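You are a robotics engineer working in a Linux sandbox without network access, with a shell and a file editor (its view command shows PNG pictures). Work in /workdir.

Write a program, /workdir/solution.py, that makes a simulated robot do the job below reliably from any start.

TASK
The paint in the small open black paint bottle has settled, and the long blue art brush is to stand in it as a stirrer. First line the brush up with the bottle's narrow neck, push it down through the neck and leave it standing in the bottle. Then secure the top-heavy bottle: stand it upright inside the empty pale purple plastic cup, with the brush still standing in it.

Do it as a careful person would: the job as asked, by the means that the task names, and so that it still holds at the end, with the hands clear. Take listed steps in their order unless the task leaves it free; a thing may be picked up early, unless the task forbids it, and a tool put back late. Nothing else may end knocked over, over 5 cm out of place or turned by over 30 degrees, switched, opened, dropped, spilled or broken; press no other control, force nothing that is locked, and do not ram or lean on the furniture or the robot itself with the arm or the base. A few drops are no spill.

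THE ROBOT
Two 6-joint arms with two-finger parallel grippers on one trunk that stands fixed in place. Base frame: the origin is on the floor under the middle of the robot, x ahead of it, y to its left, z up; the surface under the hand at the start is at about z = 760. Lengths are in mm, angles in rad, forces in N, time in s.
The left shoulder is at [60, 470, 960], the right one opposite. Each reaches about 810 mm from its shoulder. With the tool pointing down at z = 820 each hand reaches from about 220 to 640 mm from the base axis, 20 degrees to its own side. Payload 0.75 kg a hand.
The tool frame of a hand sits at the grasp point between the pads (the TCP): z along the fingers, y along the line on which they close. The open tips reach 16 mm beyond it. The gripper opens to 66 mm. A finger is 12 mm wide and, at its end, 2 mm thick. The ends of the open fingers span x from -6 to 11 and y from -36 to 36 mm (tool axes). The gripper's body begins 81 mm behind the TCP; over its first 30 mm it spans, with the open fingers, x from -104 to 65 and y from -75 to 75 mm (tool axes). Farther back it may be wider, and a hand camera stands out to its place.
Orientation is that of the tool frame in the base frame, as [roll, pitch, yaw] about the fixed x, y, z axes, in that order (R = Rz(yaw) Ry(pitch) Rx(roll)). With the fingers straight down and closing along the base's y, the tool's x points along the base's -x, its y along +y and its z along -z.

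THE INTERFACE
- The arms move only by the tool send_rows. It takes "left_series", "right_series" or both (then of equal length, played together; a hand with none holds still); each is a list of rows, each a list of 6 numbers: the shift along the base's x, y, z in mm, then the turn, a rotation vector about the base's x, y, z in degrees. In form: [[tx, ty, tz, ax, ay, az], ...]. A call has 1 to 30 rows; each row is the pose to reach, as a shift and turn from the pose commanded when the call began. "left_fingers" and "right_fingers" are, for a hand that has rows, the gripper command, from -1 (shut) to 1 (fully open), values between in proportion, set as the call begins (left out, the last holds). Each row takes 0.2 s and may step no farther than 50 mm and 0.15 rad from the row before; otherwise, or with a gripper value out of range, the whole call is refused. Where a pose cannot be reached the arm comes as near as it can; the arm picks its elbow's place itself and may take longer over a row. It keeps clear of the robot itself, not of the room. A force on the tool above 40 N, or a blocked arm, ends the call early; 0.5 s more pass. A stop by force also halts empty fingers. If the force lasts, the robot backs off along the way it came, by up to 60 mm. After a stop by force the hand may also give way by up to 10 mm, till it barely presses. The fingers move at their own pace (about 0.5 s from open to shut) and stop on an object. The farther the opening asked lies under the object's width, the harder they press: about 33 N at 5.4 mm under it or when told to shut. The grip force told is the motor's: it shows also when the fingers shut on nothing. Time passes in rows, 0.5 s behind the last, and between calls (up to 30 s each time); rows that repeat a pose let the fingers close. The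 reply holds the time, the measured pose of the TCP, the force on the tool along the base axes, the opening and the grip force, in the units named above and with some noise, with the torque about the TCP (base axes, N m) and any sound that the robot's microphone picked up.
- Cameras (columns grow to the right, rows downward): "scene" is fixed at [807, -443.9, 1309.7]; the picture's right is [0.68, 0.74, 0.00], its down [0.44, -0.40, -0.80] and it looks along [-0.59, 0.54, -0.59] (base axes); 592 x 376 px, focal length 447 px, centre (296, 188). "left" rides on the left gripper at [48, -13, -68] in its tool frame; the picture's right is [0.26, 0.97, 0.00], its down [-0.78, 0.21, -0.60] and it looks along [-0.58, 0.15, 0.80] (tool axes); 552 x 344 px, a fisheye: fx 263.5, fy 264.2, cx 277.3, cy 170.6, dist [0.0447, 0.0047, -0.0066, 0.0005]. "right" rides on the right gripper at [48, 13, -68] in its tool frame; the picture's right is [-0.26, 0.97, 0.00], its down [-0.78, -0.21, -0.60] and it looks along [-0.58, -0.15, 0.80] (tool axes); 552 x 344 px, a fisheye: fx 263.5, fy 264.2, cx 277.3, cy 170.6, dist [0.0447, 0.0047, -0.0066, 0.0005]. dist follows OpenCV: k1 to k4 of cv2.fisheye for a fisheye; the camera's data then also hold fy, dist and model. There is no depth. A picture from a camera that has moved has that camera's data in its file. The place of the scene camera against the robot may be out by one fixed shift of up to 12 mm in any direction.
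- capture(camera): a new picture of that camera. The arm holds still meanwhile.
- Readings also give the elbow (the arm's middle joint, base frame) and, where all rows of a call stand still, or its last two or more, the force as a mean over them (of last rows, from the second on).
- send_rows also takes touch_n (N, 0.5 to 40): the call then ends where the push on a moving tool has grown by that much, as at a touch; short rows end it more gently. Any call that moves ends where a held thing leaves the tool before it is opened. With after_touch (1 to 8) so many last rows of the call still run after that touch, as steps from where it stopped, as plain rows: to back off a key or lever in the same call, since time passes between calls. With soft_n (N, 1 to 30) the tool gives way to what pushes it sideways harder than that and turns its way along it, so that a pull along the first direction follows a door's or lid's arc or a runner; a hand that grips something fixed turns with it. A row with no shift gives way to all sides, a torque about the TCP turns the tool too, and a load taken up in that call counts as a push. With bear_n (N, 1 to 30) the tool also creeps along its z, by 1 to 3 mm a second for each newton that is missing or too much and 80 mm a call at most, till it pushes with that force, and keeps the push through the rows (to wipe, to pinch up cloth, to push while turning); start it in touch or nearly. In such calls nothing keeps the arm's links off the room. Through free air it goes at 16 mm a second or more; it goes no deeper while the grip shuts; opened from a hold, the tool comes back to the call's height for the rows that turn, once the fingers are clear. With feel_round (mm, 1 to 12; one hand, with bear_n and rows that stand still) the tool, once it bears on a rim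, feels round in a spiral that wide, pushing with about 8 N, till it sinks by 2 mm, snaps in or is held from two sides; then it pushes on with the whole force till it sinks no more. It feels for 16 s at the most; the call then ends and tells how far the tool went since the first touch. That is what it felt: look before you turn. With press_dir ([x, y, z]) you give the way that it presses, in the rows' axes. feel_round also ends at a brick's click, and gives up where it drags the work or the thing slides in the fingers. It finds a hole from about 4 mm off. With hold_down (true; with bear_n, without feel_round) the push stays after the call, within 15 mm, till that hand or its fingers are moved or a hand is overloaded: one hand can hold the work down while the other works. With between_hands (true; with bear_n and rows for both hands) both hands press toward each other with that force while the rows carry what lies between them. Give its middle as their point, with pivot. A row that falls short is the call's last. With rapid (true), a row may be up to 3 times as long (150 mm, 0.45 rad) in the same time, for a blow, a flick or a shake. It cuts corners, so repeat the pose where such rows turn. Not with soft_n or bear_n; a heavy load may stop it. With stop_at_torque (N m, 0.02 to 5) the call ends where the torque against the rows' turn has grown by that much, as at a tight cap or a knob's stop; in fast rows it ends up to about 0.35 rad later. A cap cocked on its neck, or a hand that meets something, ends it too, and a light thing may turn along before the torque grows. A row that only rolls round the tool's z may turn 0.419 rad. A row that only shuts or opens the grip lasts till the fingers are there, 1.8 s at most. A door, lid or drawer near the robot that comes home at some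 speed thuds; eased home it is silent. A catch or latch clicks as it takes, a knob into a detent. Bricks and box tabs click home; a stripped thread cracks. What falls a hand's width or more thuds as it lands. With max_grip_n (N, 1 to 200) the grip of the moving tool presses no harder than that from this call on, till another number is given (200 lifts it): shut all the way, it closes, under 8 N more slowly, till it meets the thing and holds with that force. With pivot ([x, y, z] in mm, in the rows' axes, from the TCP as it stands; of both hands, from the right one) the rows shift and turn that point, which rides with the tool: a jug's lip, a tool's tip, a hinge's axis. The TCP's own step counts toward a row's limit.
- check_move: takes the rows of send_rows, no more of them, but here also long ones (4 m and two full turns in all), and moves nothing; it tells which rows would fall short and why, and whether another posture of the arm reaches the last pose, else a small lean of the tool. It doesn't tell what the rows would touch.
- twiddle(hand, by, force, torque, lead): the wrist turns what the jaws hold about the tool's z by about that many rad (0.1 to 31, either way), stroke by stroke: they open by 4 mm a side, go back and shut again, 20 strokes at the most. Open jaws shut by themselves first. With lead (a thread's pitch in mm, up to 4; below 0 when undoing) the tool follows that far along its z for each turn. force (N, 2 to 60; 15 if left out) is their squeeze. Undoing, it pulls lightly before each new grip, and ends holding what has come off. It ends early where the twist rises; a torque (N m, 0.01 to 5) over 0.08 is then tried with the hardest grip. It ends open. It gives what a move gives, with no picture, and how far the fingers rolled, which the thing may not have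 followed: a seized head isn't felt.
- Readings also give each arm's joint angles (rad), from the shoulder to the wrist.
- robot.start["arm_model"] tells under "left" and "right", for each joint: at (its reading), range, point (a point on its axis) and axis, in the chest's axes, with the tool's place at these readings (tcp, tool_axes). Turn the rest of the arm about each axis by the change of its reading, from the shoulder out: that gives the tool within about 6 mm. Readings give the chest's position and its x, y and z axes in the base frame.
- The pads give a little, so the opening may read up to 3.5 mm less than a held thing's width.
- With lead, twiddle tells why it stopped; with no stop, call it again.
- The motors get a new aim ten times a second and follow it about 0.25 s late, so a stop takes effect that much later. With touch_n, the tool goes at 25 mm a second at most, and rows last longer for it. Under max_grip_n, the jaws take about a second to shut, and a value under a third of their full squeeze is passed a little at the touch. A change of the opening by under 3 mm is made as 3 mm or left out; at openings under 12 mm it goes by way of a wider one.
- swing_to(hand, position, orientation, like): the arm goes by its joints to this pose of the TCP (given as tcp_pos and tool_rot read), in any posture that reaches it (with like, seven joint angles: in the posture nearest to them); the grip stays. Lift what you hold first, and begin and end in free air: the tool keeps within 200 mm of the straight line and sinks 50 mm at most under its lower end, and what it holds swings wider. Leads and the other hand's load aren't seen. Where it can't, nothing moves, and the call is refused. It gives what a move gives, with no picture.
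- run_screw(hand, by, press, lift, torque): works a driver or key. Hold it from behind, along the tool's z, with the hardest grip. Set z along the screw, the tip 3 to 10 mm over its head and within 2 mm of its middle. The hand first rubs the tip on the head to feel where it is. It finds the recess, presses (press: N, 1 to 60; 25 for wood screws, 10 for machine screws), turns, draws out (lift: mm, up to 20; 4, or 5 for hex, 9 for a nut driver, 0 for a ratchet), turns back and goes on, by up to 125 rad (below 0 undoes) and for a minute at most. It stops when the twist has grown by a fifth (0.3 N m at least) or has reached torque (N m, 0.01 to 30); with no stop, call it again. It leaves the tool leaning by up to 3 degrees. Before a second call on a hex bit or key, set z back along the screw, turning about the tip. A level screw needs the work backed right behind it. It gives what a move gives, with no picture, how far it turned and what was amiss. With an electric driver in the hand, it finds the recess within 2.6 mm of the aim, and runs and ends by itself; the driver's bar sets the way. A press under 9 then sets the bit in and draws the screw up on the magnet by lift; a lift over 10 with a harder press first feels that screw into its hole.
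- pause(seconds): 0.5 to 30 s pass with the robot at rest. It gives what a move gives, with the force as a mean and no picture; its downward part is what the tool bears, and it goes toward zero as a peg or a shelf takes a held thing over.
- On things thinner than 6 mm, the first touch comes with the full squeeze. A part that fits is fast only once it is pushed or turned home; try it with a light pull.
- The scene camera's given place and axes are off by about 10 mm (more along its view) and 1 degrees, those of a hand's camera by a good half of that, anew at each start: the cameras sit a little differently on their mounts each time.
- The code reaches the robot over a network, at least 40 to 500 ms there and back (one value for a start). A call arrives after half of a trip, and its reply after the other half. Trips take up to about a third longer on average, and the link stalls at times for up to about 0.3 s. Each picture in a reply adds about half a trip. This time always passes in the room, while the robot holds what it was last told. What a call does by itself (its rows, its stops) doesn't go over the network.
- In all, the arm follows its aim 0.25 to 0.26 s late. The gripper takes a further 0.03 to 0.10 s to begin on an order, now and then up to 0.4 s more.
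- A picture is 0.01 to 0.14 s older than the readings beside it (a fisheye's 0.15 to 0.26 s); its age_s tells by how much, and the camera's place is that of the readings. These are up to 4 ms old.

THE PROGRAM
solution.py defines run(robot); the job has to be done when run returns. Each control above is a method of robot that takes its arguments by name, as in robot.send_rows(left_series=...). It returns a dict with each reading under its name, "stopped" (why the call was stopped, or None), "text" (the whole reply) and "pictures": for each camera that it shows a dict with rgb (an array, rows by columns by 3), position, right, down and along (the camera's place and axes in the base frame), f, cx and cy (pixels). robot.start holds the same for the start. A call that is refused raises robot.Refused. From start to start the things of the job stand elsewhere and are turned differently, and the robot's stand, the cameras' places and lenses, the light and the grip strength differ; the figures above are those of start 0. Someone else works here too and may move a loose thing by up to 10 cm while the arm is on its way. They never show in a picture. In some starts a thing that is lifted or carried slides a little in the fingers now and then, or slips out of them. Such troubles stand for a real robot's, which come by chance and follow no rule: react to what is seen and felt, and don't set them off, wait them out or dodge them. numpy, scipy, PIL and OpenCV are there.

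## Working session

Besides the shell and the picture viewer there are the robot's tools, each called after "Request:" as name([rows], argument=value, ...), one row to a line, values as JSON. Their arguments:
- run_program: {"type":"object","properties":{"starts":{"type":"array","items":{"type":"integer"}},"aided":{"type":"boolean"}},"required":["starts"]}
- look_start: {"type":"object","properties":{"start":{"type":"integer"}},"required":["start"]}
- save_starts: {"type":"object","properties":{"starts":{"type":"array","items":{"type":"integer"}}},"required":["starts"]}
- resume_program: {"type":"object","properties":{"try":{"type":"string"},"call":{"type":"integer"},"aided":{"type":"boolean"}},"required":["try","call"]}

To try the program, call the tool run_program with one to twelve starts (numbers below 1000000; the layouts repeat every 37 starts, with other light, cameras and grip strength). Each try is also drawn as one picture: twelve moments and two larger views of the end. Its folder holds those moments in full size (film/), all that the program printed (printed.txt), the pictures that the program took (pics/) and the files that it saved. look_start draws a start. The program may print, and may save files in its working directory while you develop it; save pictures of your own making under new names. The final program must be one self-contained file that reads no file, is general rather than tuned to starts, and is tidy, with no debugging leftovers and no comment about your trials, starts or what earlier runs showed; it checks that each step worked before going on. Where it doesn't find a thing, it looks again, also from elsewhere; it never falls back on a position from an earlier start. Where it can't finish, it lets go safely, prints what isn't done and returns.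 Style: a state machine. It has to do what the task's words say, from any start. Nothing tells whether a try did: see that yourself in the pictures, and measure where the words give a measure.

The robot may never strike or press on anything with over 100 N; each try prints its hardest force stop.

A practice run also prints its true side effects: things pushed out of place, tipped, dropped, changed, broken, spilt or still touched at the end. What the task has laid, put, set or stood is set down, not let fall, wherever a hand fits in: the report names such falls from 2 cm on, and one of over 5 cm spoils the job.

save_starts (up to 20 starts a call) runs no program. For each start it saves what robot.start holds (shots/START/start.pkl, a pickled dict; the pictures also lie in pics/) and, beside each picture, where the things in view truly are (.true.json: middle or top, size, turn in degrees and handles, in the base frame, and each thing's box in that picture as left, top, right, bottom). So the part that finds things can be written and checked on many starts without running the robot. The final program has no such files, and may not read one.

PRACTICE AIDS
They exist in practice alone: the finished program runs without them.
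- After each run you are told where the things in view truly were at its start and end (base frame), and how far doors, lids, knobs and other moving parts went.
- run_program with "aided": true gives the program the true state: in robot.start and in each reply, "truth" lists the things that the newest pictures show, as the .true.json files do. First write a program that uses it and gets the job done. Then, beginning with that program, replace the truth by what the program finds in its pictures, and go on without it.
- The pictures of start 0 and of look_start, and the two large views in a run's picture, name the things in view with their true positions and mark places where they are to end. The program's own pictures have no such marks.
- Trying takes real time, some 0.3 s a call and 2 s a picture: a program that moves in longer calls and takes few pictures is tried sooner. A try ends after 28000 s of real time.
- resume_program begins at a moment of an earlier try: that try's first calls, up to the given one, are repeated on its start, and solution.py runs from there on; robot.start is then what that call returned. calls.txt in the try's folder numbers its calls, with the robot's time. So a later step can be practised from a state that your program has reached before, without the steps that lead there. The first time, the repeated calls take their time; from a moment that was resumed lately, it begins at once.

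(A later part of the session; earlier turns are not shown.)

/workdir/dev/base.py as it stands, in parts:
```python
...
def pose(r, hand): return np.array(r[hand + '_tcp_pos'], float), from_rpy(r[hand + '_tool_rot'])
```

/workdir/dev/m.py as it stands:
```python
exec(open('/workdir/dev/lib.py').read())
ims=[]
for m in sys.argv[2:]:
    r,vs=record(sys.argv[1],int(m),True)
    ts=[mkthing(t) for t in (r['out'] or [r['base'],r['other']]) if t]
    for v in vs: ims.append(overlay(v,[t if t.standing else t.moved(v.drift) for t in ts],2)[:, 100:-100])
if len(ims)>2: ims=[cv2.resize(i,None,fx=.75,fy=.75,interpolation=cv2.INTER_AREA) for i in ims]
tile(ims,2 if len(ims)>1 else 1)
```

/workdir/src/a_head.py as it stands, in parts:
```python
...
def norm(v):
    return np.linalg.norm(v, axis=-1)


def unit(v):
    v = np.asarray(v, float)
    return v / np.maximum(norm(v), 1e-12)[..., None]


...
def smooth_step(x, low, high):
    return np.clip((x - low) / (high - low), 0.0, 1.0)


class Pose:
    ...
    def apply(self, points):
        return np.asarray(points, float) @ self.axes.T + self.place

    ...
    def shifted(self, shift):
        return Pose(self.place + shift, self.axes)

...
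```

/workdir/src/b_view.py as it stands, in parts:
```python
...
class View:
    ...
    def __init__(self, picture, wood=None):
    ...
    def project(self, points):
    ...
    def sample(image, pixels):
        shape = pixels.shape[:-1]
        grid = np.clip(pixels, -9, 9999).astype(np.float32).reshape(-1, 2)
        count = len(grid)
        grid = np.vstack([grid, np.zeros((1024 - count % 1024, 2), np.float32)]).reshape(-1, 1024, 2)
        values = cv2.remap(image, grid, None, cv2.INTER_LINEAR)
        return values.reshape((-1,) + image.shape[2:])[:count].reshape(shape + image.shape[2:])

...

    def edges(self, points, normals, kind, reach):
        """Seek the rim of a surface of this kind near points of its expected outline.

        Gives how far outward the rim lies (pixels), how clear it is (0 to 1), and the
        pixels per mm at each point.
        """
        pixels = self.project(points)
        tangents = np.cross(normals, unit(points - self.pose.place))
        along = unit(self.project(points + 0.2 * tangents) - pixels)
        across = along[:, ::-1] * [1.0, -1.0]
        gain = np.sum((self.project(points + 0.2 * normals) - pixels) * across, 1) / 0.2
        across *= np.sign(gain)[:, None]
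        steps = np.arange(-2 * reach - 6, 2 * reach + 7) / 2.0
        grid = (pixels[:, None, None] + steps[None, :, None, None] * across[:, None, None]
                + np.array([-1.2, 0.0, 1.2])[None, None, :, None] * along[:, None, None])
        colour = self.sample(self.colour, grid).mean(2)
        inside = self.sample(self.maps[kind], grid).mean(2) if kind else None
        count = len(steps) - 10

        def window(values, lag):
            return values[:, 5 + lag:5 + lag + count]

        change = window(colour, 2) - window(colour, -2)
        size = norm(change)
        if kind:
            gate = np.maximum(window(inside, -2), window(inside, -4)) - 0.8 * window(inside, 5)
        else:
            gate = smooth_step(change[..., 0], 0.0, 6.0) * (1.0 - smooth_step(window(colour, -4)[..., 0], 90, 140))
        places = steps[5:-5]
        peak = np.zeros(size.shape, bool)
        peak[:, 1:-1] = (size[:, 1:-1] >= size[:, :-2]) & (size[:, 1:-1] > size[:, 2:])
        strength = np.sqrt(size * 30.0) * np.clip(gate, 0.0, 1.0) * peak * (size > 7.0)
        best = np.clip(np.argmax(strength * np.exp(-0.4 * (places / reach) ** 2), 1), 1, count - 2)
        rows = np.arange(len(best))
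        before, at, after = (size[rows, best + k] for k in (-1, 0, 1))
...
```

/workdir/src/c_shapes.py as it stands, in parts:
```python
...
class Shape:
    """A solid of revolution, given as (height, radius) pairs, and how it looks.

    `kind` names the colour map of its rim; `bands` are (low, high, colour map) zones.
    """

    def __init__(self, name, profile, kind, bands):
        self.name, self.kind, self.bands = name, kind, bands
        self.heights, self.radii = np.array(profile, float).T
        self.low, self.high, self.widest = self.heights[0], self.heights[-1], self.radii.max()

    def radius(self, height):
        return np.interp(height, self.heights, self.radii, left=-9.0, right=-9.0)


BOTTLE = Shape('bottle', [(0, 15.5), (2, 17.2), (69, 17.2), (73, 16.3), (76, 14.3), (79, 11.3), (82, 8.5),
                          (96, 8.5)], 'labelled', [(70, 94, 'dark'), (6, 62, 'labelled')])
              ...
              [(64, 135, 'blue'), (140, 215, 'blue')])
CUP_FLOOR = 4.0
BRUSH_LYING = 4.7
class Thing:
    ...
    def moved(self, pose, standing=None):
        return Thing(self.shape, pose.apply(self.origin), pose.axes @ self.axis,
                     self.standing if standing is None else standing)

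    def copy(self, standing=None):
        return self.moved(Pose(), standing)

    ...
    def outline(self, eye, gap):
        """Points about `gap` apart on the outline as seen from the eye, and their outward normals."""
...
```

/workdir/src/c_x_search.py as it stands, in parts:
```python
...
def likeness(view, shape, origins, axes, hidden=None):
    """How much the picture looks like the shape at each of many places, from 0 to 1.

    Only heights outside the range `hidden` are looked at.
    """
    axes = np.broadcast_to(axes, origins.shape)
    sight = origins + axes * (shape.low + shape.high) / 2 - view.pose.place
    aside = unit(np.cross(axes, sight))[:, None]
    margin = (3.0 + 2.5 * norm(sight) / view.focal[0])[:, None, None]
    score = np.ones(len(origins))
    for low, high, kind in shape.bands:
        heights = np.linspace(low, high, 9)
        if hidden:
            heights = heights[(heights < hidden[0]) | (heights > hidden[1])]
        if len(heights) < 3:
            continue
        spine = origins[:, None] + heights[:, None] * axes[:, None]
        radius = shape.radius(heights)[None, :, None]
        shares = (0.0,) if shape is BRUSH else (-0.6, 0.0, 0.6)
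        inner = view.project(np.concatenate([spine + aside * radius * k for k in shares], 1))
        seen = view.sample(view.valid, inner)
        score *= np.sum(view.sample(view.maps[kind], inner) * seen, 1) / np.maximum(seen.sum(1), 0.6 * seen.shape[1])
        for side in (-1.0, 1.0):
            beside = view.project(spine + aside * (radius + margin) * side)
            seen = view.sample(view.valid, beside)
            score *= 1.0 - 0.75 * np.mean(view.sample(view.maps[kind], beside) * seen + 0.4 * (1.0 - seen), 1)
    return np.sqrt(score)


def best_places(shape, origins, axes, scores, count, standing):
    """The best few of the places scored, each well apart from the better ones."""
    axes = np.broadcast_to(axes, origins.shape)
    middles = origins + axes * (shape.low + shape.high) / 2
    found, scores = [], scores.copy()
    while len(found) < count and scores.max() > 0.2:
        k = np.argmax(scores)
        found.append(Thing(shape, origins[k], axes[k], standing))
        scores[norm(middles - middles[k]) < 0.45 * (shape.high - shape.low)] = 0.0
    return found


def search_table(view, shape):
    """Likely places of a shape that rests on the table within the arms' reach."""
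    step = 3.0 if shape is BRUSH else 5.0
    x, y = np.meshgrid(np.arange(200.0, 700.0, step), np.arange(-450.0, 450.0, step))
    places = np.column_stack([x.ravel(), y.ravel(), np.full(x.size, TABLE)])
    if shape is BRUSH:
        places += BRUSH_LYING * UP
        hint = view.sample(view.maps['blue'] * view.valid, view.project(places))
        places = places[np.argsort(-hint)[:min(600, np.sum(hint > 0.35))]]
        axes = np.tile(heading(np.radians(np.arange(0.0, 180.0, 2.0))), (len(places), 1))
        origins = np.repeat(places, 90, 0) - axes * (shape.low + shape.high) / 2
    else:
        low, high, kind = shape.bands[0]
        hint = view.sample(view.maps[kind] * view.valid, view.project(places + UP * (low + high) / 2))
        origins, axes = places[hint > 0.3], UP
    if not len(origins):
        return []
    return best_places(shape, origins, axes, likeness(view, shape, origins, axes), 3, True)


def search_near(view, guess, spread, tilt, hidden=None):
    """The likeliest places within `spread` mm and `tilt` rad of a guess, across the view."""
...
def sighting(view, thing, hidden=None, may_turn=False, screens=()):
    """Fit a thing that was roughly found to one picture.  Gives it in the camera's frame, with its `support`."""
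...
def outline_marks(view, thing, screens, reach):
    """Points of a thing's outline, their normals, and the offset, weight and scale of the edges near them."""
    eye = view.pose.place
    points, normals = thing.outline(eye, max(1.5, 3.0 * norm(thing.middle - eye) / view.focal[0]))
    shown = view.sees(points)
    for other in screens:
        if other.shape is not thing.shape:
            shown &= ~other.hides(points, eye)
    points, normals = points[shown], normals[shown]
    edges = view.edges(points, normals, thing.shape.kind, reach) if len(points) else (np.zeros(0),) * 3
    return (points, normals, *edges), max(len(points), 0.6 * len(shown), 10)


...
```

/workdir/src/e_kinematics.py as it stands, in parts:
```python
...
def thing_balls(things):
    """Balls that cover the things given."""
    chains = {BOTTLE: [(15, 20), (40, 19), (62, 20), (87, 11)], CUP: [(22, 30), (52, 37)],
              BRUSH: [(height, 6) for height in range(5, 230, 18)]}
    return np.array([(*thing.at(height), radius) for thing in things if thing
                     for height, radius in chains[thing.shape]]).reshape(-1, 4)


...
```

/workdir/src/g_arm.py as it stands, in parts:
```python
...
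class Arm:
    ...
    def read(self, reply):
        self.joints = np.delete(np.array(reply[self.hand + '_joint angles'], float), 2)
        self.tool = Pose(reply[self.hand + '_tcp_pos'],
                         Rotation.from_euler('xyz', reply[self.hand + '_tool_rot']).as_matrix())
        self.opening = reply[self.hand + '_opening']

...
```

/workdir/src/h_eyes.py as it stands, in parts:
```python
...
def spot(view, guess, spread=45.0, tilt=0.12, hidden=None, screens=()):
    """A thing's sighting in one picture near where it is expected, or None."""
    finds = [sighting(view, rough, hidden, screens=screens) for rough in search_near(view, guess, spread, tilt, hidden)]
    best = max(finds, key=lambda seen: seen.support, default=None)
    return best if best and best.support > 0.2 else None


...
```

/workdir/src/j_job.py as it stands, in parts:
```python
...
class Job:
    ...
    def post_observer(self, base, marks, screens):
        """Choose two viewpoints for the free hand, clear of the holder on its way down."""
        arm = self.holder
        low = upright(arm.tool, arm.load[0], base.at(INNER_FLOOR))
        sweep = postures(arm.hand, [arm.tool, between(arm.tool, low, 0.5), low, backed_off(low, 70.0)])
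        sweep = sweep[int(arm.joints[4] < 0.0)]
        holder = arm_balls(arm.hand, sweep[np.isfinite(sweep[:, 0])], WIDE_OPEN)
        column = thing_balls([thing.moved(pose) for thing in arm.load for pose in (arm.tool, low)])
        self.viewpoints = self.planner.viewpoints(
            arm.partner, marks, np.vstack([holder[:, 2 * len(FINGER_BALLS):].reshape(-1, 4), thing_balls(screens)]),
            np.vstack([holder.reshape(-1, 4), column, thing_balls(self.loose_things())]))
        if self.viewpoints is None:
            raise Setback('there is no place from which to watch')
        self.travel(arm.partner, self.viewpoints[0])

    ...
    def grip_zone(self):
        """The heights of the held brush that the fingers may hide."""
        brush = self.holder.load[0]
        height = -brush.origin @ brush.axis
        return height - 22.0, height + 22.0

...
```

View /workdir/dev/g.png

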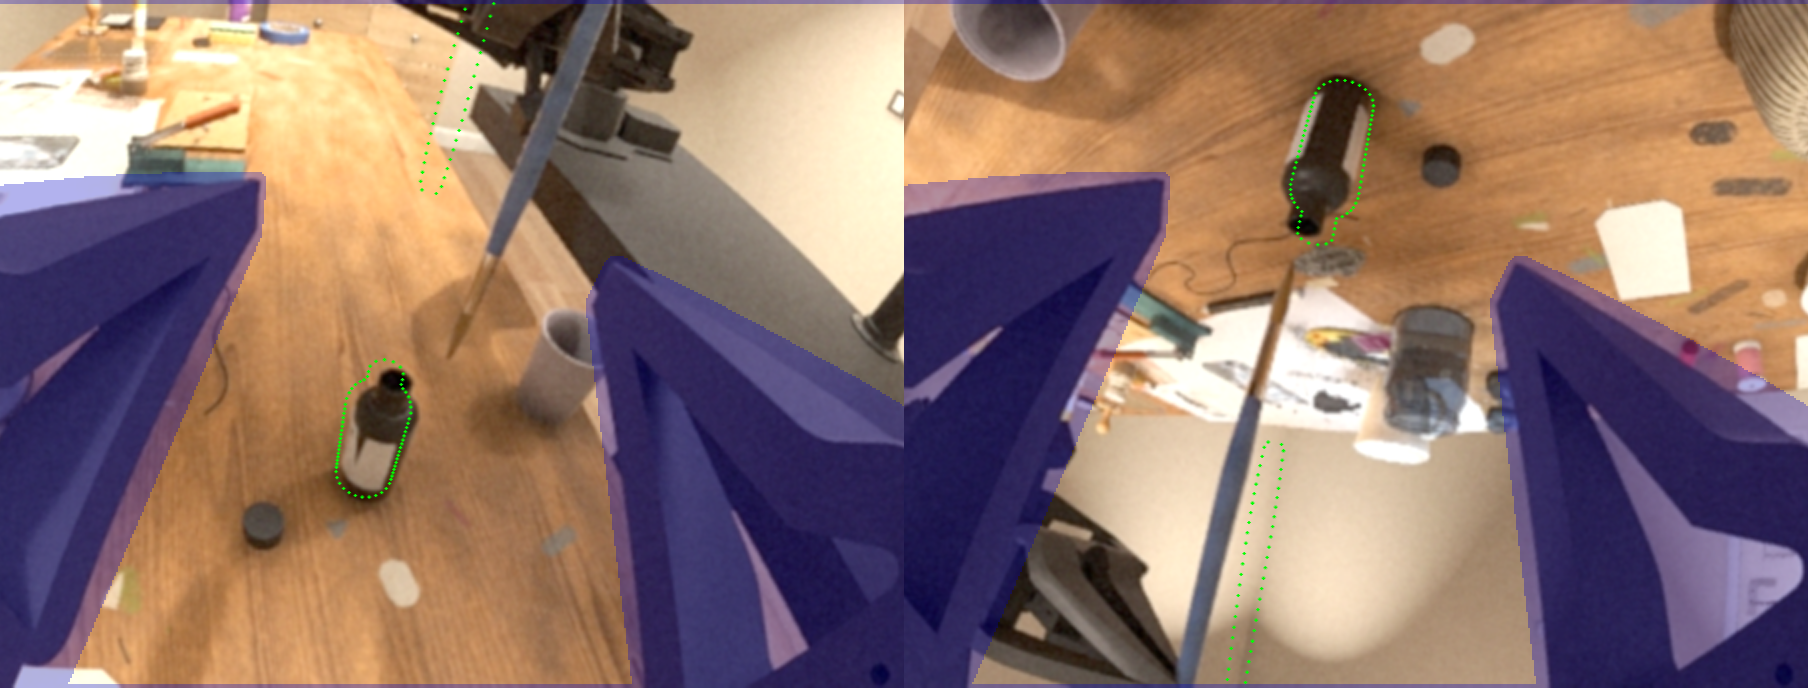

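```bash
cd /workdir && cat > dev/t18.py <<'E'
exec(open('/workdir/dev/lib.py').read())
r,vs=record(sys.argv[1],int(sys.argv[2])); base,other=mkthing(r['base']),mkthing(r['other']); hidden=r['hidden']; print(hidden)
ims=[]
for v in vs:
    s=spot(v,base.copy(True)); print('base',s and s.support)
    shift=v.pose.apply(s.middle)-base.middle; print(shift)
    g=other.copy(False).moved(v.drift.shifted(shift))
    R=search_near(v,g,40.,0.25,hidden); out=[]
    for t in R:
        q=sighting(v,t,hidden,screens=[s.moved(v.pose)]); print(' rough',t.origin,t.axis,likeness(v,t.shape,t.origin[None],t.axis,hidden),q.support); out.append(q.moved(v.pose))
    ims+= [overlay(v,[g]+R+out,1), cv2.cvtColor((v.maps[other.shape.kind]*255).astype(np.uint8),cv2.COLOR_GRAY2BGR)]
tile(ims,2)
E
python dev/t18.py 015_start25 3
```

```text
(np.float64(132.97294420025398), np.float64(176.97294420025398))
base 0.9041698258558155
[-3.76  0.88 -6.11]
base 0.855961969505795
[-8.41  4.08  4.08]
```

View /workdir/dev/g.png

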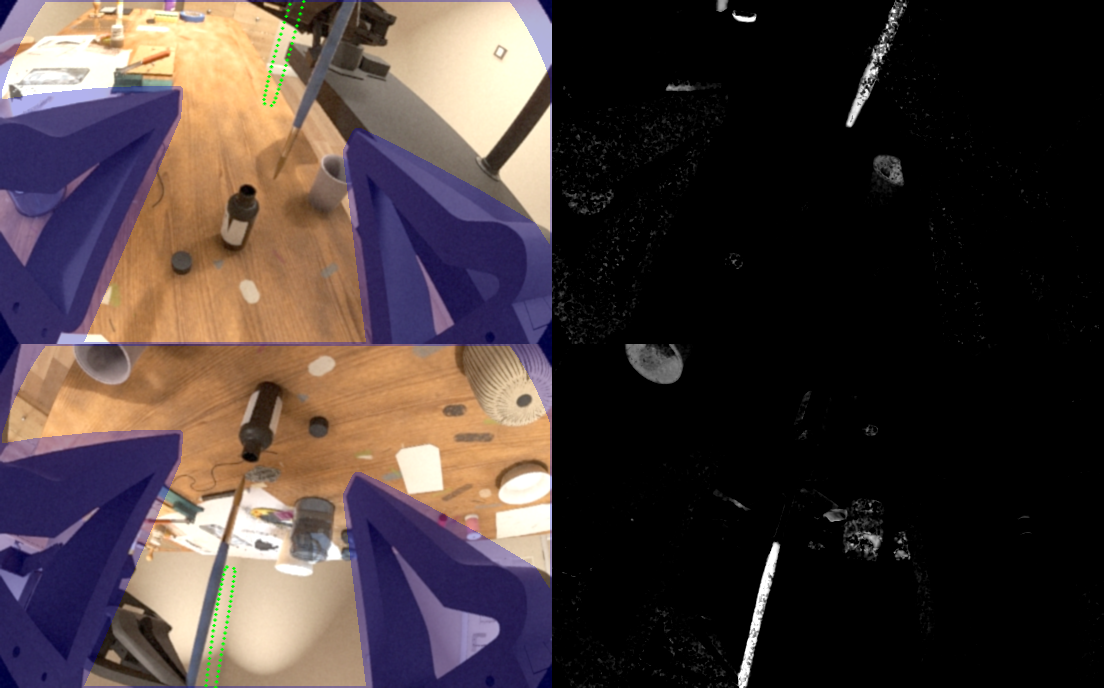

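```bash
cd /workdir && python - <<'E'
p='src/j_job.py'; s=open(p).read()
s=s.replace('''        """The heights of the held brush that the fingers may hide."""''','''        """The heights of the held brush that the fingers may hide or that may be out of the picture."""''')
s=s.replace("return height - 22.0, height + 22.0","return height - 22.0, np.inf")
s=s.replace("column = thing_balls([thing.moved(pose) for thing in arm.load for pose in (arm.tool, low)])","column = thing_balls([thing.moved(pose) for thing in arm.load for pose in (arm.tool, low)]) + [0, 0, 0, 20.0]")
open(p,'w').write(s)
E
./mk d; ls runs/015_start25/*.pkl; echo /workdir/runs/015_start25/state_37.pkl > dev/resume.txt
```

```text
1588 solution.py
runs/015_start25/log.pkl
runs/015_start25/state_0.pkl
runs/015_start25/state_21.pkl
runs/015_start25/state_37.pkl
runs/015_start25/state_50.pkl
```

Request:
resume_program(try="015_start25", call=37, aided=true)

```text
start 25: the program ran to its end; ended at 164 s after 83 calls; force stops 0; side effects: paint black is still touched; picture: runs/016_start25/film.png
truly, at the start (base frame, mm): art brush middle [457.0, -134.0, 765.0], turned -91.0 degrees; paint black top [453.0, 60.0, 764.0], turned 43.0 degrees; black paint bottle middle [453.0, 60.0, 808.0], turned 43.0 degrees; lilac cup top [298.0, 3.0, 764.0], turned 108.0 degrees; marker pen cap middle [342.0, 288.0, 877.0], turned 90.0 degrees; plastic cup middle [298.0, 3.0, 797.0], turned 108.0 degrees; marker pen cap middle [327.0, 302.0, 877.0], turned 90.0 degrees; marker pen middle [342.0, 288.0, 827.0], turned 90.0 degrees; marker pen middle [327.0, 302.0, 827.0], turned 90.0 degrees; pen pot middle [350.0, 310.0, 809.0], turned 90.0 degrees; black lacing cord middle [560.0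, -155.0, 761.0]; lid middle [520.0, 90.0, 768.0], turned 90.0 degrees; punch lever middle [593.0, -320.0, 826.0], turned to -0.0 degrees (shut 0.0, open 24.0); ball of twine middle [480.0, 300.0, 795.0], turned 90.0 degrees; mask cut-out middle [595.0, -55.0, 761.0], turned -180.0 degrees; awl middle [618.0, -192.0, 767.0], turned -93.0 degrees
truly, at the end (base frame, mm): art brush middle [290.0, -6.0, 974.0], turned 14.0 degrees; paint black top [295.0, -7.0, 862.0], turned 74.0 degrees; black paint bottle middle [294.0, -7.0, 906.0], turned 74.0 degrees; lilac cup top [298.0, 3.0, 764.0], turned 108.0 degrees; plastic cup middle [298.0, 3.0, 797.0], turned 108.0 degrees; lid middle [520.0, 90.0, 768.0], turned 90.0 degrees; marker pen cap middle [342.0, 288.0, 877.0], turned 90.0 degrees; marker pen cap middle [327.0, 302.0, 877.0], turned 90.0 degrees; marker pen middle [342.0, 288.0, 827.0], turned 90.0 degrees; marker pen middle [327.0, 302.0, 827.0], turned 90.0 degrees; black lacing cord middle [560.0, -155.0, 761.0]; pen pot middle [350.0, 310.0, 809.0], turned 90.0 degrees; mask cut-out middle [595.0, -55.0, 761.0], turned -180.0 degrees; ball of twine middle [480.0, 300.0, 795.0], turned 90.0 degrees; awl middle [618.0, -192.0, 767.0], turned -93.0 degrees; punch lever middle [593.0, -320.0, 826.0], turned to -0.0 degrees (shut 0.0, open 24.0)
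truly, parts that move: punch lever turns from 0 (shut) to 24 (open) degrees: -0 at the start, -0 to -0 on the way, -0 at the end
lower_bottle: the bottle is not where it was expected
not done
```

```bash
cd /workdir && cat runs/016*/debug.txt | cut -c1-220
```

```text
== line_up call 37 t 48.8
  [38] swing r [ 64  50 129  -6  51 -43] at [573.2 -92.1 997. ] err [ 0.1 -0.7 -0.8] 
  [39] swing r [ 60  36 143 -31 -15   2] at [ 594.4  -94.5 1136.4] err [-1.1  1.  -0.4] 
  [39] swing r [ 60  36 143 -31 -15   2] at [ 594.4  -94.5 1136.4] err [-1.1  1.  -0.4] 
  [40] swing r [ 80  59 156 -51 -92  44] at [ 450.4   48.6 1065.8] err [-0.1  0.1 -0.2] 
  [42] move r to [ 450.5   48.5 1051. ] err [ 1. -1.  0.] 
  [43] viewpoints True 
  [44] swing l [  39   44  140   54  123 -152] at [478.7 193.1 954.6] err [ 0.7  1.3 -0. ] 
  [47] swing l [ 61 -26 155  23  79 -40] at [ 397.8  192.1 1262.4] err [-3.3  2.8  6.5] 
  [48] swing l [ 99   7 194 -36  69  69] at [339.8 125.9 956. ] err [ 0.3 -1.3  1.4] 
  M0 [46, 50] bottle [449.9  61.  760. ] sup 0.87 brush [438.4  76.2 888.7] sup 0.93 offset [-11.5  15.2 128.7] tilt [-1.   0.3]
      true centre diff [-17.  14. 193.] measured [-13.6  15.8 193.2] tilts 0 92
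  [51] move r to [ 466.2   31.6 1035.4] err [-0.3 -0.  -1.6] 
  [54] swing l [ 21  14 136  27  88 -97] at [ 578.   318.6 1129.1] err [ 0.   0.2 -0.6] 
  [55] swing l [  39   44  140   54  123 -152] at [481.6 192.4 956.6] err [3.6 0.6 2. ] 
  M1 [53, 57] bottle [449.1  59.8 760. ] sup 0.90 brush [449.8  58.5 870.4] sup 0.92 offset [  0.7  -1.3 110.4] tilt [-1.1  0.6]
      true centre diff [ -3.  -1. 175.] measured [ -1.5  -0.1 174.9] tilts 0 91
== push_down call 57 t 75.5
  [58] move r to [ 465.2   31.8 1028.6] err [0.6 0.2 1.5] 
  [58] ease_down 105.0 -> [1.  1.5] 
  [59] move r to [ 465.4   32.4 1026.6] err [ 0.6 -0.1 -0.9] 
  [59] ease_down 103.0 -> [ 0.8 -0.9] 
  [60] move r to [ 465.7   32.6 1015.7] err [-1.5  0.5 -1. ] 
  [60] ease_down 92.0 -> [ 0.6 -0.9] 
  [61] move r to [ 464.6   33.1 1006.6] err [-0.5  0.  -0.7] 
  [61] ease_down 83.0 -> [ 0.9 -0.7] 
  [62] move r to [464.7  33.1 991.6] err [-0.2  0.6  0.9] 
  [62] ease_down 68.0 -> [0.7 0.8] 
  [65] swing l [ 75 -20 141 -25  82 -40] at [ 416.7  189.5 1296.5] err [-3.5  3.1  8.9] 
  [66] swing l [ 99   7 194 -36  69  69] at [339.5 126.3 956.4] err [ 0.  -0.9  1.8] 
  M2 [64, 68] bottle [448.2  57.7 760. ] sup 0.86 brush [447.6  58.4 829.5] sup 0.97 offset [-0.6  0.8 69.5] tilt [-1.6  0.6]
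      true centre diff [ -5.   1. 134.] measured [ -3.8   1.9 134. ] tilts 0 91
  [69] move r to [469.3  31.6 959.5] err [-0.2  0.3  1.7] 
  [72] swing l [ 56  -5 133  35 158 -82] at [ 348.2  209.  1171.8] err [-1.3  1.5  4.6] 
  [73] swing l [  39   44  140   54  123 -152] at [478.6 192.6 954.9] err [0.6 0.8 0.3] 
  M3 [71, 75] bottle [445.8  57.6 760. ] sup 0.84 brush [446.   57.9 798. ] sup 0.93 offset [ 0.2  0.4 38. ] tilt [-0.2  0.2]
      true centre diff [ -1.   0. 102.] measured [ -0.3   0.8 102.5] tilts 0 92
  [76] move r to [470.   31.3 931.5] err [-0.  -0.2  0.3] 
  [77] move r to [470.   31.3 928. ] err [ 0.4 -0.5  1.6] 
  [78] move r to [470.   31.3 924.5] err [ 0.3 -0.5  2.4] 
  [79] move r to [470.   31.3 921. ] err [1.1 0.6 5.9] 
  [81] set_fingers r 66.0 -> 66.1 
  [82] move r to [448.  -31.2 907.8] err [-0.2 -0.6 -0.9] 
== check_brush call 83 t 113.6
  [85] swing l [ 62 -30 186 -28  84 -11] at [ 410.5  270.5 1129.4] err [-1.6  0.9  5.7] 
  [86] swing l [ 99   7 194 -36  69  69] at [339.3 127.  956.3] err [-0.2 -0.2  1.7] 
  M4 [84, 88] bottle [446.   60.5 760. ] sup 0.89 brush [445.7  60.3 763.2] sup 0.96 offset [-0.3 -0.2  3.2] tilt [1.2 0.3]
      true centre diff [ 1.  0. 69.] measured [ 2.1  0.4 67.6] tilts 0 91
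== lift_bottle call 88 t 118.9
  [88] bottle_carry (np.float64(17.52612257226355), 'right', np.float64(1.3962634015954636), np.float64(0.3490658503988659), np.float64(1.9198621771937625)) 
  [89] swing l [ 17 -37 178   0 173  17] at [ 298.7  430.6 1113.9] err [-1.3  0.6  3.9] 
  [91] set_fingers r 66.0 -> 66.1 
  [92] swing r [  64   63  174 -120  -76   77] at [437.9 -23.8 883.7] err [-2.   0.5 -1.3] 
  M5 [94] bottle [474.8  44.8 760. ] sup 0.79 hand err [-0.6  0.4 -2.9] [-0.1 -1.9  0.1]
  [95] move r to [467.7   1.2 872.4] err [ 0.3  0.6 -0.2] 
  M6 [97] bottle [474.3  44.9 760. ] sup 0.62 hand err [-0.1 -0.  -2.3] [-1.3 -1.5  0. ]
  [98] move r to [474.1  43.4 856.4] err [0.6 0.1 0.1] 
  M7 [100] bottle [472.6  47.5 760. ] sup 0.47 hand err [-0.  -0.  -2.1] [ 0.  -1.8  0. ]
  M8 [101] bottle [472.8  47.6 760. ] sup 0.55 hand err [-0.1 -0.  -2.1] [ 0.2 -2.2  0. ]
  [102] move r to [472.6  46.  856.3] err [ 0.4 -1.1 -2.4] 
  [103] move r to [472.6  46.  856.3] err [0.3 0.5 0.5] 
  M9 [105] bottle [472.5  47.7 760. ] sup 0.48 hand err [-0.1 -0.  -2.5] [-0.4 -2.   0. ]
  [106] set_fingers r 0.0 -> 17.1 
  [107] move r to [473.   46.5 958.5] err [-1.2  0.2 -5.3] 
  [108] move r to [473.   46.5 958.5] err [-0.2  0.3  0.8] 
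  [110] move r to [315.8 -10.7 958.6] err [-2.4 -0.8 -1. ] 
== lower_bottle call 111 t 153.1
  [111] viewpoints True 
  [112] swing l [147 -14 200 -74  66  50] at [ 186.9   50.8 1047.1] err [0.2 0.3 1.4] 
  [113] swing l [127   0 220 -42  49  72] at [214.8 102.9 912.8] err [ 0.  -1.6  2.2] 
  [116] swing l [138 -30 185 -75  69 100] at [ 222.9   72.4 1182.3] err [-1.8  2.8  4.7] 
  [117] swing l [155  61 126 -52 139 185] at [169.3 -21.2 910.4] err [ 0.1 -0.4 -0.2] 
  M10 [115, 119] FAILED the bottle is not where it was expected
!! Setback the bottle is not where it was expected
== recover call 119 t 163.2
```

```bash
cd /workdir && python dev/m.py 016_start25 10 7 9
```

```text
(no output)
```

View /workdir/dev/g.png

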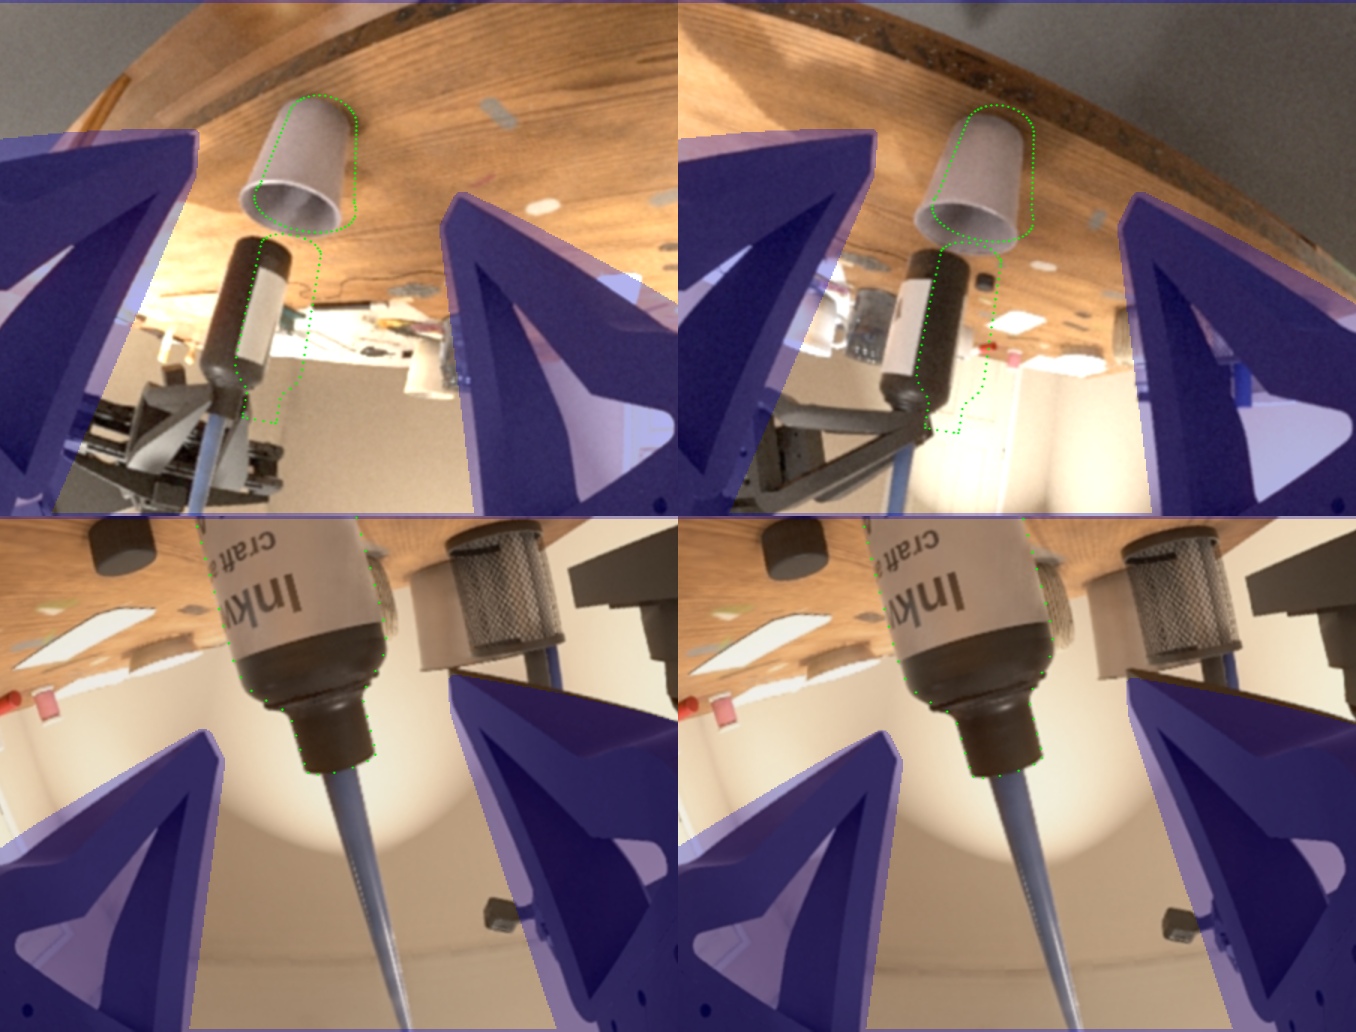

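```bash
cd /workdir && python dev/t18.py 016_start25 10
```

```text
(76.0, 96.0)
base 0.8342506194854113
[-6.54 -3.61  5.49]
 rough [289.54  -3.99 857.53] [-0.01  0.01  1.  ] [0.7] 0.1296059183626756
 rough [309.57  16.37 841.84] [0.17 0.17 0.97] [0.48] 0.06884160390762221
base 0.46277870116621367
[ 4.14 -6.8  -3.52]
 rough [299.62 -17.61 834.13] [-0.01  0.01  1.  ] [0.8] 0.23616642365982046
 rough [294.17  15.39 835.22] [-0.06  0.24  0.97] [0.54] 0.0728716571534139
```

View /workdir/dev/g.png

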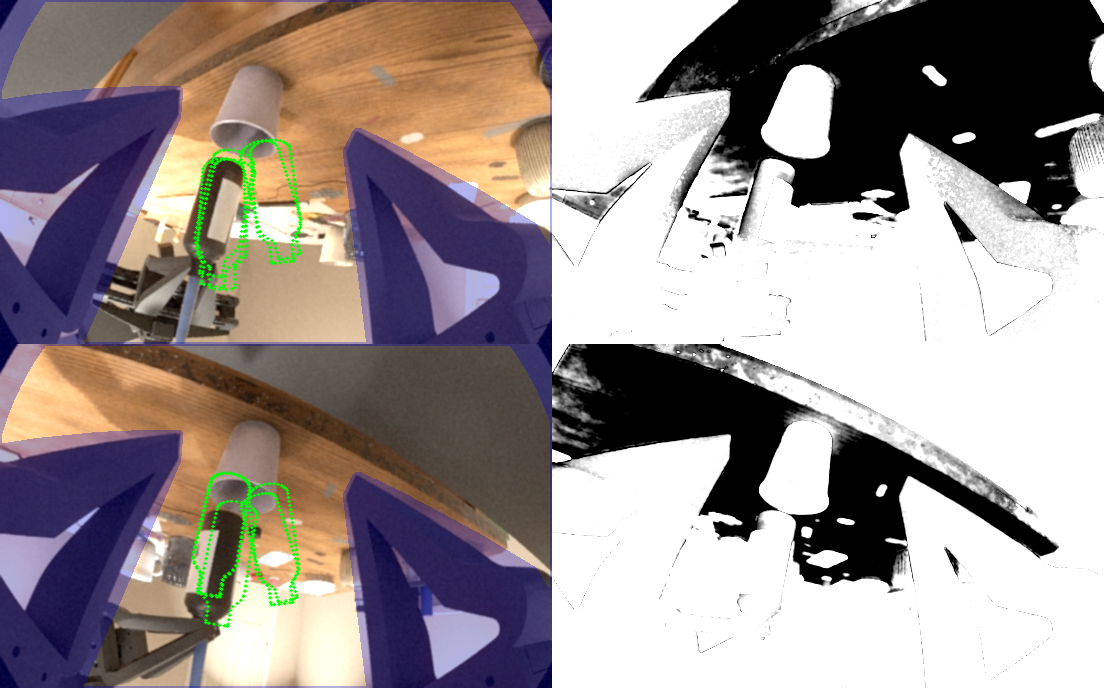

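```bash
cd /workdir && cat dev/t8.py && time python dev/t8.py 2>&1 | tail -42 | cut -c1-200 > /tmp/t8_old.txt; tail -8 /tmp/t8_old.txt
```

```text
exec(open('dev/lib.py').read())
NAMES={'bottle':'black paint bottle','cup':'plastic cup','brush':'art brush'}
rec=[]; t0=time.time()
for s in range(37):
    d=shot(s); T=truth(s); 
    for c in ('scene','left','right'):
        v=View(d['pictures'][c]) if c=='scene' else handview(d['pictures'][c],rpose(d,c),66.)
        for sh in (BOTTLE,CUP,BRUSH):
            t=T[NAMES[sh.name]]; cen=np.array(t['centre'])
            for th in search_table(v,sh):
                se=sighting(v,th,may_turn=True); th=se.moved(v.pose)
                mid=th.at(112.5) if sh is BRUSH else th.origin
                err=norm((mid-cen)[:2]); ok=err<(55 if c=='scene' else 70)+30*(sh is BRUSH)
                fl=0
                if sh is BRUSH: fl=np.degrees(wrap(bearing(-th.axis)-np.radians(t['yaw'])))
                rec.append((s,c,sh.name,ok,se.taper,se.support,0,err,fl))
pickle.dump(rec,open('dev/rec.pkl','wb')); print(time.time()-t0)
for name in NAMES:
    for c in ('scene','hand'):
        R=[r for r in rec if r[2]==name and (r[1]=='scene')==(c=='scene')]
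        best={}
        for r in R:
            if r[3] and r[5]>best.get(r[:2],(0,))[0]: best[r[:2]]=(r[5],r)
        g=sorted(best.values(),key=lambda x:x[0])
        print(name,c,'true n',len(g),'err med/max',np.median([x[1][7] for x in g]).round(),np.max([x[1][7] for x in g]).round(),'score pct',np.percentile([x[0] for x in g],[10,25,50,90]),' low:',[(x[1][0],x[1][1][0],round(float(x[1][5]),2)) for x in g[:6]])
        b=sorted([r for r in R if not r[3]],key=lambda r:-r[5]); print('    false',[(r[0],r[1][0],round(float(r[5]),2),int(r[7])) for r in b[:6]])
        if name=='brush':
            print('    taper pct',np.percentile([x[1][4] for x in g],[5,25,50,90]),'flipped',[(r[0],r[1][0],round(float(r[4]),2),round(float(r[5]),2)) for _,r in g if abs(r[8])>90])
cup hand true n 62 err med/max 15.0 53.0 score pct [0.11 0.2  0.43 0.96]  low: [(24, 'r', 0.03), (21, 'l', 0.03), (34, 'l', 0.04), (6, 'l', 0.07), (36, 'l', 0.1), (35, 'r', 0.1)]
    false [(34, 'l', 0.11, 314), (13, 'r', 0.09, 349), (16, 'r', 0.09, 346), (30, 'r', 0.08, 258), (32, 'l', 0.08, 364), (21, 'l', 0.07, 166)]
brush scene true n 37 err med/max 18.0 45.0 score pct [0.32 0.43 0.57 0.75]  low: [(10, 's', 0.07), (35, 's', 0.24), (22, 's', 0.24), (16, 's', 0.3), (17, 's', 0.33), (1, 's', 0.34)]
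    false [(21, 's', 0.21, 495), (30, 's', 0.13, 618), (14, 's', 0.13, 326), (6, 's', 0.11, 232), (34, 's', 0.1, 306), (15, 's', 0.07, 649)]
    taper pct [0.4  0.89 1.23 1.78] flipped []
brush hand true n 55 err med/max 15.0 65.0 score pct [0.41 0.54 0.64 0.81]  low: [(14, 'r', 0.11), (30, 'l', 0.16), (5, 'r', 0.26), (7, 'l', 0.33), (26, 'l', 0.33), (32, 'r', 0.39)]
    false [(23, 'l', 0.1, 648), (13, 'l', 0.1, 671), (10, 'l', 0.09, 628), (31, 'l', 0.07, 556), (28, 'l', 0.07, 556), (1, 'l', 0.06, 709)]
    taper pct [0.26 0.57 1.04 1.49] flipped [(5, 'r', 0.1, 0.26)]
real	0m47.005s
user	0m45.712s
sys	0m3.195s
```

```bash
cd /workdir && python - <<'E'
p='src/c_x_search.py'; s=open(p).read()
old=s[s.index("    axes = np.broadcast_to(axes, origins.shape)\n    sight"):s.index("def best_places")]
new='''    axes = np.broadcast_to(axes, origins.shape)
    sight = origins + axes * (shape.low + shape.high) / 2 - view.pose.place
    aside = unit(np.cross(axes, sight))[:, None]
    front = np.cross(axes[:, None], aside)
    margin = (3.0 + 2.5 * norm(sight) / view.focal[0])[:, None, None]
    score = np.ones(len(origins))
    for low, high, kind, weight in shape.bands:
        heights = np.linspace(low, high, 9)
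        if hidden:
            heights = heights[(heights < hidden[0]) | (heights > hidden[1])]
        if len(heights) < 3:
            continue
        spine = origins[:, None] + heights[:, None] * axes[:, None]
        radius = shape.radius(heights)[None, :, None]
        angles = (0.0,) if shape is BRUSH else (-0.7, 0.0, 0.7)
        inner = [view.project(spine + radius * (aside * np.sin(angle) + front * np.cos(angle))) for angle in angles]
        seen, fits = (view.sample(image, np.hstack(inner)) for image in (view.valid, view.maps[kind]))
        band = np.sum(fits * seen, 1) / np.maximum(seen.sum(1), 0.6 * seen.shape[1])
        for side, rim in ((-1.0, inner[0]), (1.0, inner[-1])):
            beside = view.project(spine + aside * (radius + margin) * side)
            contrast = smooth_step(norm(view.sample(view.colour, beside) - view.sample(view.colour, rim)), 20.0, 60.0)
            seen, alike = view.sample(view.valid, beside), view.sample(view.maps[kind], beside) * (1.0 - 0.7 * contrast)
            band *= 1.0 - 0.75 * np.mean(alike * seen + 0.4 * (1.0 - seen), 1)
        score *= 1.0 - weight * (1.0 - band)
    return np.sqrt(score)


'''
s=s.replace(old,new).replace("low, high, kind = shape.bands[0]","low, high, kind, _ = shape.bands[0]").replace("thing.shape.kind, reach)","thing.shape.rims, reach)")
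open(p,'w').write(s)
p='src/c_shapes.py'; s=open(p).read()
s=s.replace("""    `kind` names the colour map of its rim; `bands` are (low, high, colour map) zones.""","""    `rims` weighs the colour maps that mark its rim; `bands` are (low, high, colour map, weight) zones.""")
s=s.replace("def __init__(self, name, profile, kind, bands):\n        self.name, self.kind, self.bands = name, kind, bands","def __init__(self, name, profile, rims, bands):\n        self.name, self.rims, self.bands = name, rims, bands")
old=s[s.index("BOTTLE = Shape"):s.index("CUP_FLOOR =")]
new='''BOTTLE = Shape('bottle', [(0, 15.5), (2, 17.2), (69, 17.2), (73, 16.3), (76, 14.3), (79, 11.3), (82, 8.5), (96, 8.5)],
               {'labelled': 1.0, 'dark': 0.45}, [(64, 94, 'dark', 1.0), (12, 58, 'labelled', 1.0), (2, 7, 'dark', 0.5)])
CUP = Shape('cup', [(0, 22.3), (2, 23.5), (70, 29.4), (71, 30.6), (73, 30.6)],
            {'lilac': 1.0}, [(38, 71, 'lilac', 1.0), (8, 34, 'lilac', 1.0)])
BRUSH = Shape('brush', [(60, 3.8), (75, 4.4), (90, 4.6), (110, 4.3), (175, 2.9), (224, 1.7)],
              {'blue': 1.0}, [(64, 135, 'blue', 1.0), (140, 215, 'blue', 1.0)])
'''
s=s.replace(old,new); open(p,'w').write(s)
p='src/b_view.py'; s=open(p).read()
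s=s.replace('''    def edges(self, points, normals, kind, reach):
        """Seek the rim of a surface of this kind near points of its expected outline.
''','''    def edges(self, points, normals, rims, reach):
        """Seek the rim of a surface, marked by the maps in `rims` or else dark, near points of its expected outline.
''')
s=s.replace("        inside = self.sample(self.maps[kind], grid).mean(2) if kind else None\n","")
s=s.replace('''        if kind:
            gate = np.maximum(window(inside, -2), window(inside, -4)) - 0.8 * window(inside, 5)
''','''        if rims:
            insides = [weight * self.sample(self.maps[kind], grid).mean(2) for kind, weight in rims.items()]
            gate = np.max([np.maximum(window(inside, -2), window(inside, -4)) - 0.8 * window(inside, 5)
                           for inside in insides], 0)
''')
open(p,'w').write(s)
E
sed -i 's/other.shape.kind/list(other.shape.rims)[0]/' dev/t18.py; python dev/t18.py 016_start25 10; python dev/t8.py 2>&1 | cut -c1-200 > /tmp/t8_new.txt; cat /tmp/t8_old.txt; cat /tmp/t8_new.txt
```

```text
(76.0, 96.0)
base 0.8557281185425789
[-6.55 -3.59  5.51]
 rough [287.41  -9.31 872.27] [-0.01  0.01  1.  ] [0.51] 0.20924572598929103
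 rough [291.36   4.38 829.51] [-0.2  -0.14  0.97] [0.37] 0.0636102310486942
base 0.9513503395660386
[-1.43 -7.98 13.24]
 rough [298.48 -17.81 870.38] [-0.01  0.01  1.  ] [0.74] 0.5333718001601644
 rough [304.42 -14.6  913.86] [ 0.03 -0.23  0.97] [0.41] 0.04161146167647147
46.375200271606445
bottle scene true n 37 err med/max 17.0 43.0 score pct [0.64 0.76 0.82 0.96]  low: [(28, 's', 0.5), (33, 's', 0.58), (23, 's', 0.58), (35, 's', 0.62), (16, 's', 0.66), (3, 's', 0.68)]
    false [(8, 's', 0.5, 308), (30, 's', 0.47, 353), (15, 's', 0.45, 421), (16, 's', 0.45, 277), (32, 's', 0.42, 408), (24, 's', 0.41, 304)]
bottle hand true n 40 err med/max 13.0 31.0 score pct [0.27 0.54 0.68 0.9 ]  low: [(31, 'l', 0.14), (10, 'l', 0.17), (0, 'r', 0.19), (13, 'l', 0.24), (1, 'l', 0.27), (25, 'r', 0.31)]
    false [(30, 'l', 0.39, 407), (26, 'l', 0.37, 330), (20, 'l', 0.33, 370), (31, 'r', 0.29, 156), (28, 'r', 0.28, 218), (19, 'r', 0.27, 132)]
cup scene true n 37 err med/max 18.0 48.0 score pct [0.64 0.75 0.88 0.98]  low: [(5, 's', 0.58), (35, 's', 0.62), (33, 's', 0.62), (16, 's', 0.62), (29, 's', 0.64), (7, 's', 0.67)]
    false [(10, 's', 0.23, 307), (33, 's', 0.07, 249), (20, 's', 0.06, 92), (30, 's', 0.06, 365), (21, 's', 0.05, 78), (35, 's', 0.02, 280)]
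cup hand true n 62 err med/max 15.0 53.0 score pct [0.11 0.2  0.43 0.96]  low: [(24, 'r', 0.03), (21, 'l', 0.03), (34, 'l', 0.04), (6, 'l', 0.07), (36, 'l', 0.1), (35, 'r', 0.1)]
    false [(34, 'l', 0.11, 314), (13, 'r', 0.09, 349), (16, 'r', 0.09, 346), (30, 'r', 0.08, 258), (32, 'l', 0.08, 364), (21, 'l', 0.07, 166)]
brush scene true n 37 err med/max 18.0 45.0 score pct [0.32 0.43 0.57 0.75]  low: [(10, 's', 0.07), (35, 's', 0.24), (22, 's', 0.24), (16, 's', 0.3), (17, 's', 0.33), (1, 's', 0.34)]
    false [(21, 's', 0.21, 495), (30, 's', 0.13, 618), (14, 's', 0.13, 326), (6, 's', 0.11, 232), (34, 's', 0.1, 306), (15, 's', 0.07, 649)]
    taper pct [0.4  0.89 1.23 1.78] flipped []
brush hand true n 55 err med/max 15.0 65.0 score pct [0.41 0.54 0.64 0.81]  low: [(14, 'r', 0.11), (30, 'l', 0.16), (5, 'r', 0.26), (7, 'l', 0.33), (26, 'l', 0.33), (32, 'r', 0.39)]
    false [(23, 'l', 0.1, 648), (13, 'l', 0.1, 671), (10, 'l', 0.09, 628), (31, 'l', 0.07, 556), (28, 'l', 0.07, 556), (1, 'l', 0.06, 709)]
    taper pct [0.26 0.57 1.04 1.49] flipped [(5, 'r', 0.1, 0.26)]
47.540892362594604
bottle scene true n 37 err med/max 17.0 43.0 score pct [0.6  0.69 0.77 0.89]  low: [(35, 's', 0.49), (16, 's', 0.53), (23, 's', 0.54), (3, 's', 0.58), (28, 's', 0.61), (15, 's', 0.63)]
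    false [(8, 's', 0.4, 308), (15, 's', 0.38, 425), (15, 's', 0.38, 402), (16, 's', 0.38, 277), (27, 's', 0.34, 311), (0, 's', 0.34, 270)]
bottle hand true n 35 err med/max 13.0 31.0 score pct [0.41 0.47 0.59 0.8 ]  low: [(9, 'l', 0.34), (8, 'r', 0.37), (30, 'r', 0.38), (8, 'l', 0.41), (16, 'r', 0.41), (25, 'r', 0.42)]
    false [(10, 'l', 0.3, 242), (23, 'l', 0.3, 314), (29, 'l', 0.29, 422), (0, 'l', 0.29, 159), (11, 'l', 0.29, 313), (28, 'r', 0.26, 214)]
cup scene true n 37 err med/max 18.0 47.0 score pct [0.64 0.82 0.91 0.99]  low: [(5, 's', 0.51), (33, 's', 0.52), (1, 's', 0.57), (22, 's', 0.61), (16, 's', 0.66), (7, 's', 0.71)]
    false [(24, 's', 0.32, 55), (14, 's', 0.23, 568), (27, 's', 0.22, 64), (23, 's', 0.19, 59), (12, 's', 0.13, 80), (25, 's', 0.09, 384)]
cup hand true n 62 err med/max 15.0 46.0 score pct [0.24 0.32 0.53 0.96]  low: [(21, 'l', 0.02), (6, 'l', 0.02), (35, 'r', 0.07), (9, 'r', 0.16), (18, 'r', 0.23), (8, 'l', 0.24)]
    false [(3, 'r', 0.14, 392), (30, 'l', 0.05, 322), (21, 'r', 0.05, 391), (19, 'r', 0.05, 175), (18, 'r', 0.05, 361), (33, 'l', 0.04, 310)]
brush scene true n 37 err med/max 17.0 45.0 score pct [0.31 0.44 0.58 0.74]  low: [(10, 's', 0.07), (35, 's', 0.24), (22, 's', 0.24), (16, 's', 0.3), (17, 's', 0.32), (1, 's', 0.35)]
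    false [(21, 's', 0.23, 495), (30, 's', 0.16, 624), (14, 's', 0.13, 326), (34, 's', 0.1, 306), (6, 's', 0.1, 241), (15, 's', 0.08, 641)]
    taper pct [0.4  0.87 1.26 1.8 ] flipped []
brush hand true n 55 err med/max 16.0 65.0 score pct [0.42 0.52 0.64 0.81]  low: [(14, 'r', 0.1), (30, 'l', 0.15), (5, 'r', 0.26), (7, 'l', 0.31), (26, 'l', 0.33), (32, 'r', 0.4)]
    false [(11, 'l', 0.14, 673), (13, 'l', 0.11, 678), (10, 'l', 0.09, 598), (1, 'l', 0.08, 713), (28, 'l', 0.08, 555), (20, 'r', 0.06, 595)]
    taper pct [0.24 0.56 1.03 1.49] flipped [(5, 'r', 0.1, 0.26)]
```

```bash
cd /workdir && cat > dev/t18.py <<'E'
exec(open('/workdir/dev/lib.py').read())
r,vs=record(sys.argv[1],int(sys.argv[2])); base,other=mkthing(r['base']),mkthing(r['other']); hidden=r['hidden']; print(hidden)
ims=[]
def crop(im,v,t,k):
    c=(v.project(t.middle)*k).astype(int); im=cv2.copyMakeBorder(im,400,400,400,400,0); return im[c[1]+400-300:c[1]+400+300,c[0]+400-220:c[0]+400+220]
for v in vs:
    scr=[]
    if other:
        s=spot(v,base.copy(True)); print('base',s and s.support)
        shift=v.pose.apply(s.middle)-base.middle; print(shift); scr=[s.moved(v.pose)]
        g=other.copy(False).moved(v.drift.shifted(shift)); R=search_near(v,g,40.,0.25,hidden)
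    else: g=base.copy(True); R=search_near(v,g,45.,0.12,hidden)
    out=[]
    for t in R:
        q=sighting(v,t,hidden,screens=scr); o=q.moved(v.pose); print(' rough',t.origin,t.axis,likeness(v,t.shape,t.origin[None],t.axis,hidden),'->',o.origin,likeness(v,t.shape,o.origin[None],o.axis,hidden),q.support); out.append(o)
    im=overlay(v,out[:1],3)
    for t in R[:1]: dots(im,v.project(t.outline(v.pose.place,4.)[0]),(0,0,255),3)
    ims+= [crop(im,v,g,3), crop(cv2.resize(cv2.cvtColor((v.maps[g.shape.bands[0][2]]*255).astype(np.uint8),cv2.COLOR_GRAY2BGR),None,fx=3,fy=3),v,g,3)]
tile(ims,len(ims))
E
python dev/t18.py 016_start25 10
```

```text
(76.0, 96.0)
base 0.8557281185425789
[-6.55 -3.59  5.51]
 rough [287.41  -9.31 872.27] [-0.01  0.01  1.  ] [0.51] -> [286.69  -9.68 865.59] [0.49] 0.20924572598929103
 rough [291.36   4.38 829.51] [-0.2  -0.14  0.97] [0.37] -> [292.79   4.03 834.22] [0.38] 0.0636102310486942
base 0.9513503395660386
[-1.43 -7.98 13.24]
 rough [298.48 -17.81 870.38] [-0.01  0.01  1.  ] [0.74] -> [300.21 -16.31 868.66] [0.7] 0.5333718001601644
 rough [304.42 -14.6  913.86] [ 0.03 -0.23  0.97] [0.41] -> [290.95 -16.5  915.29] [0.3] 0.04161146167647147
```

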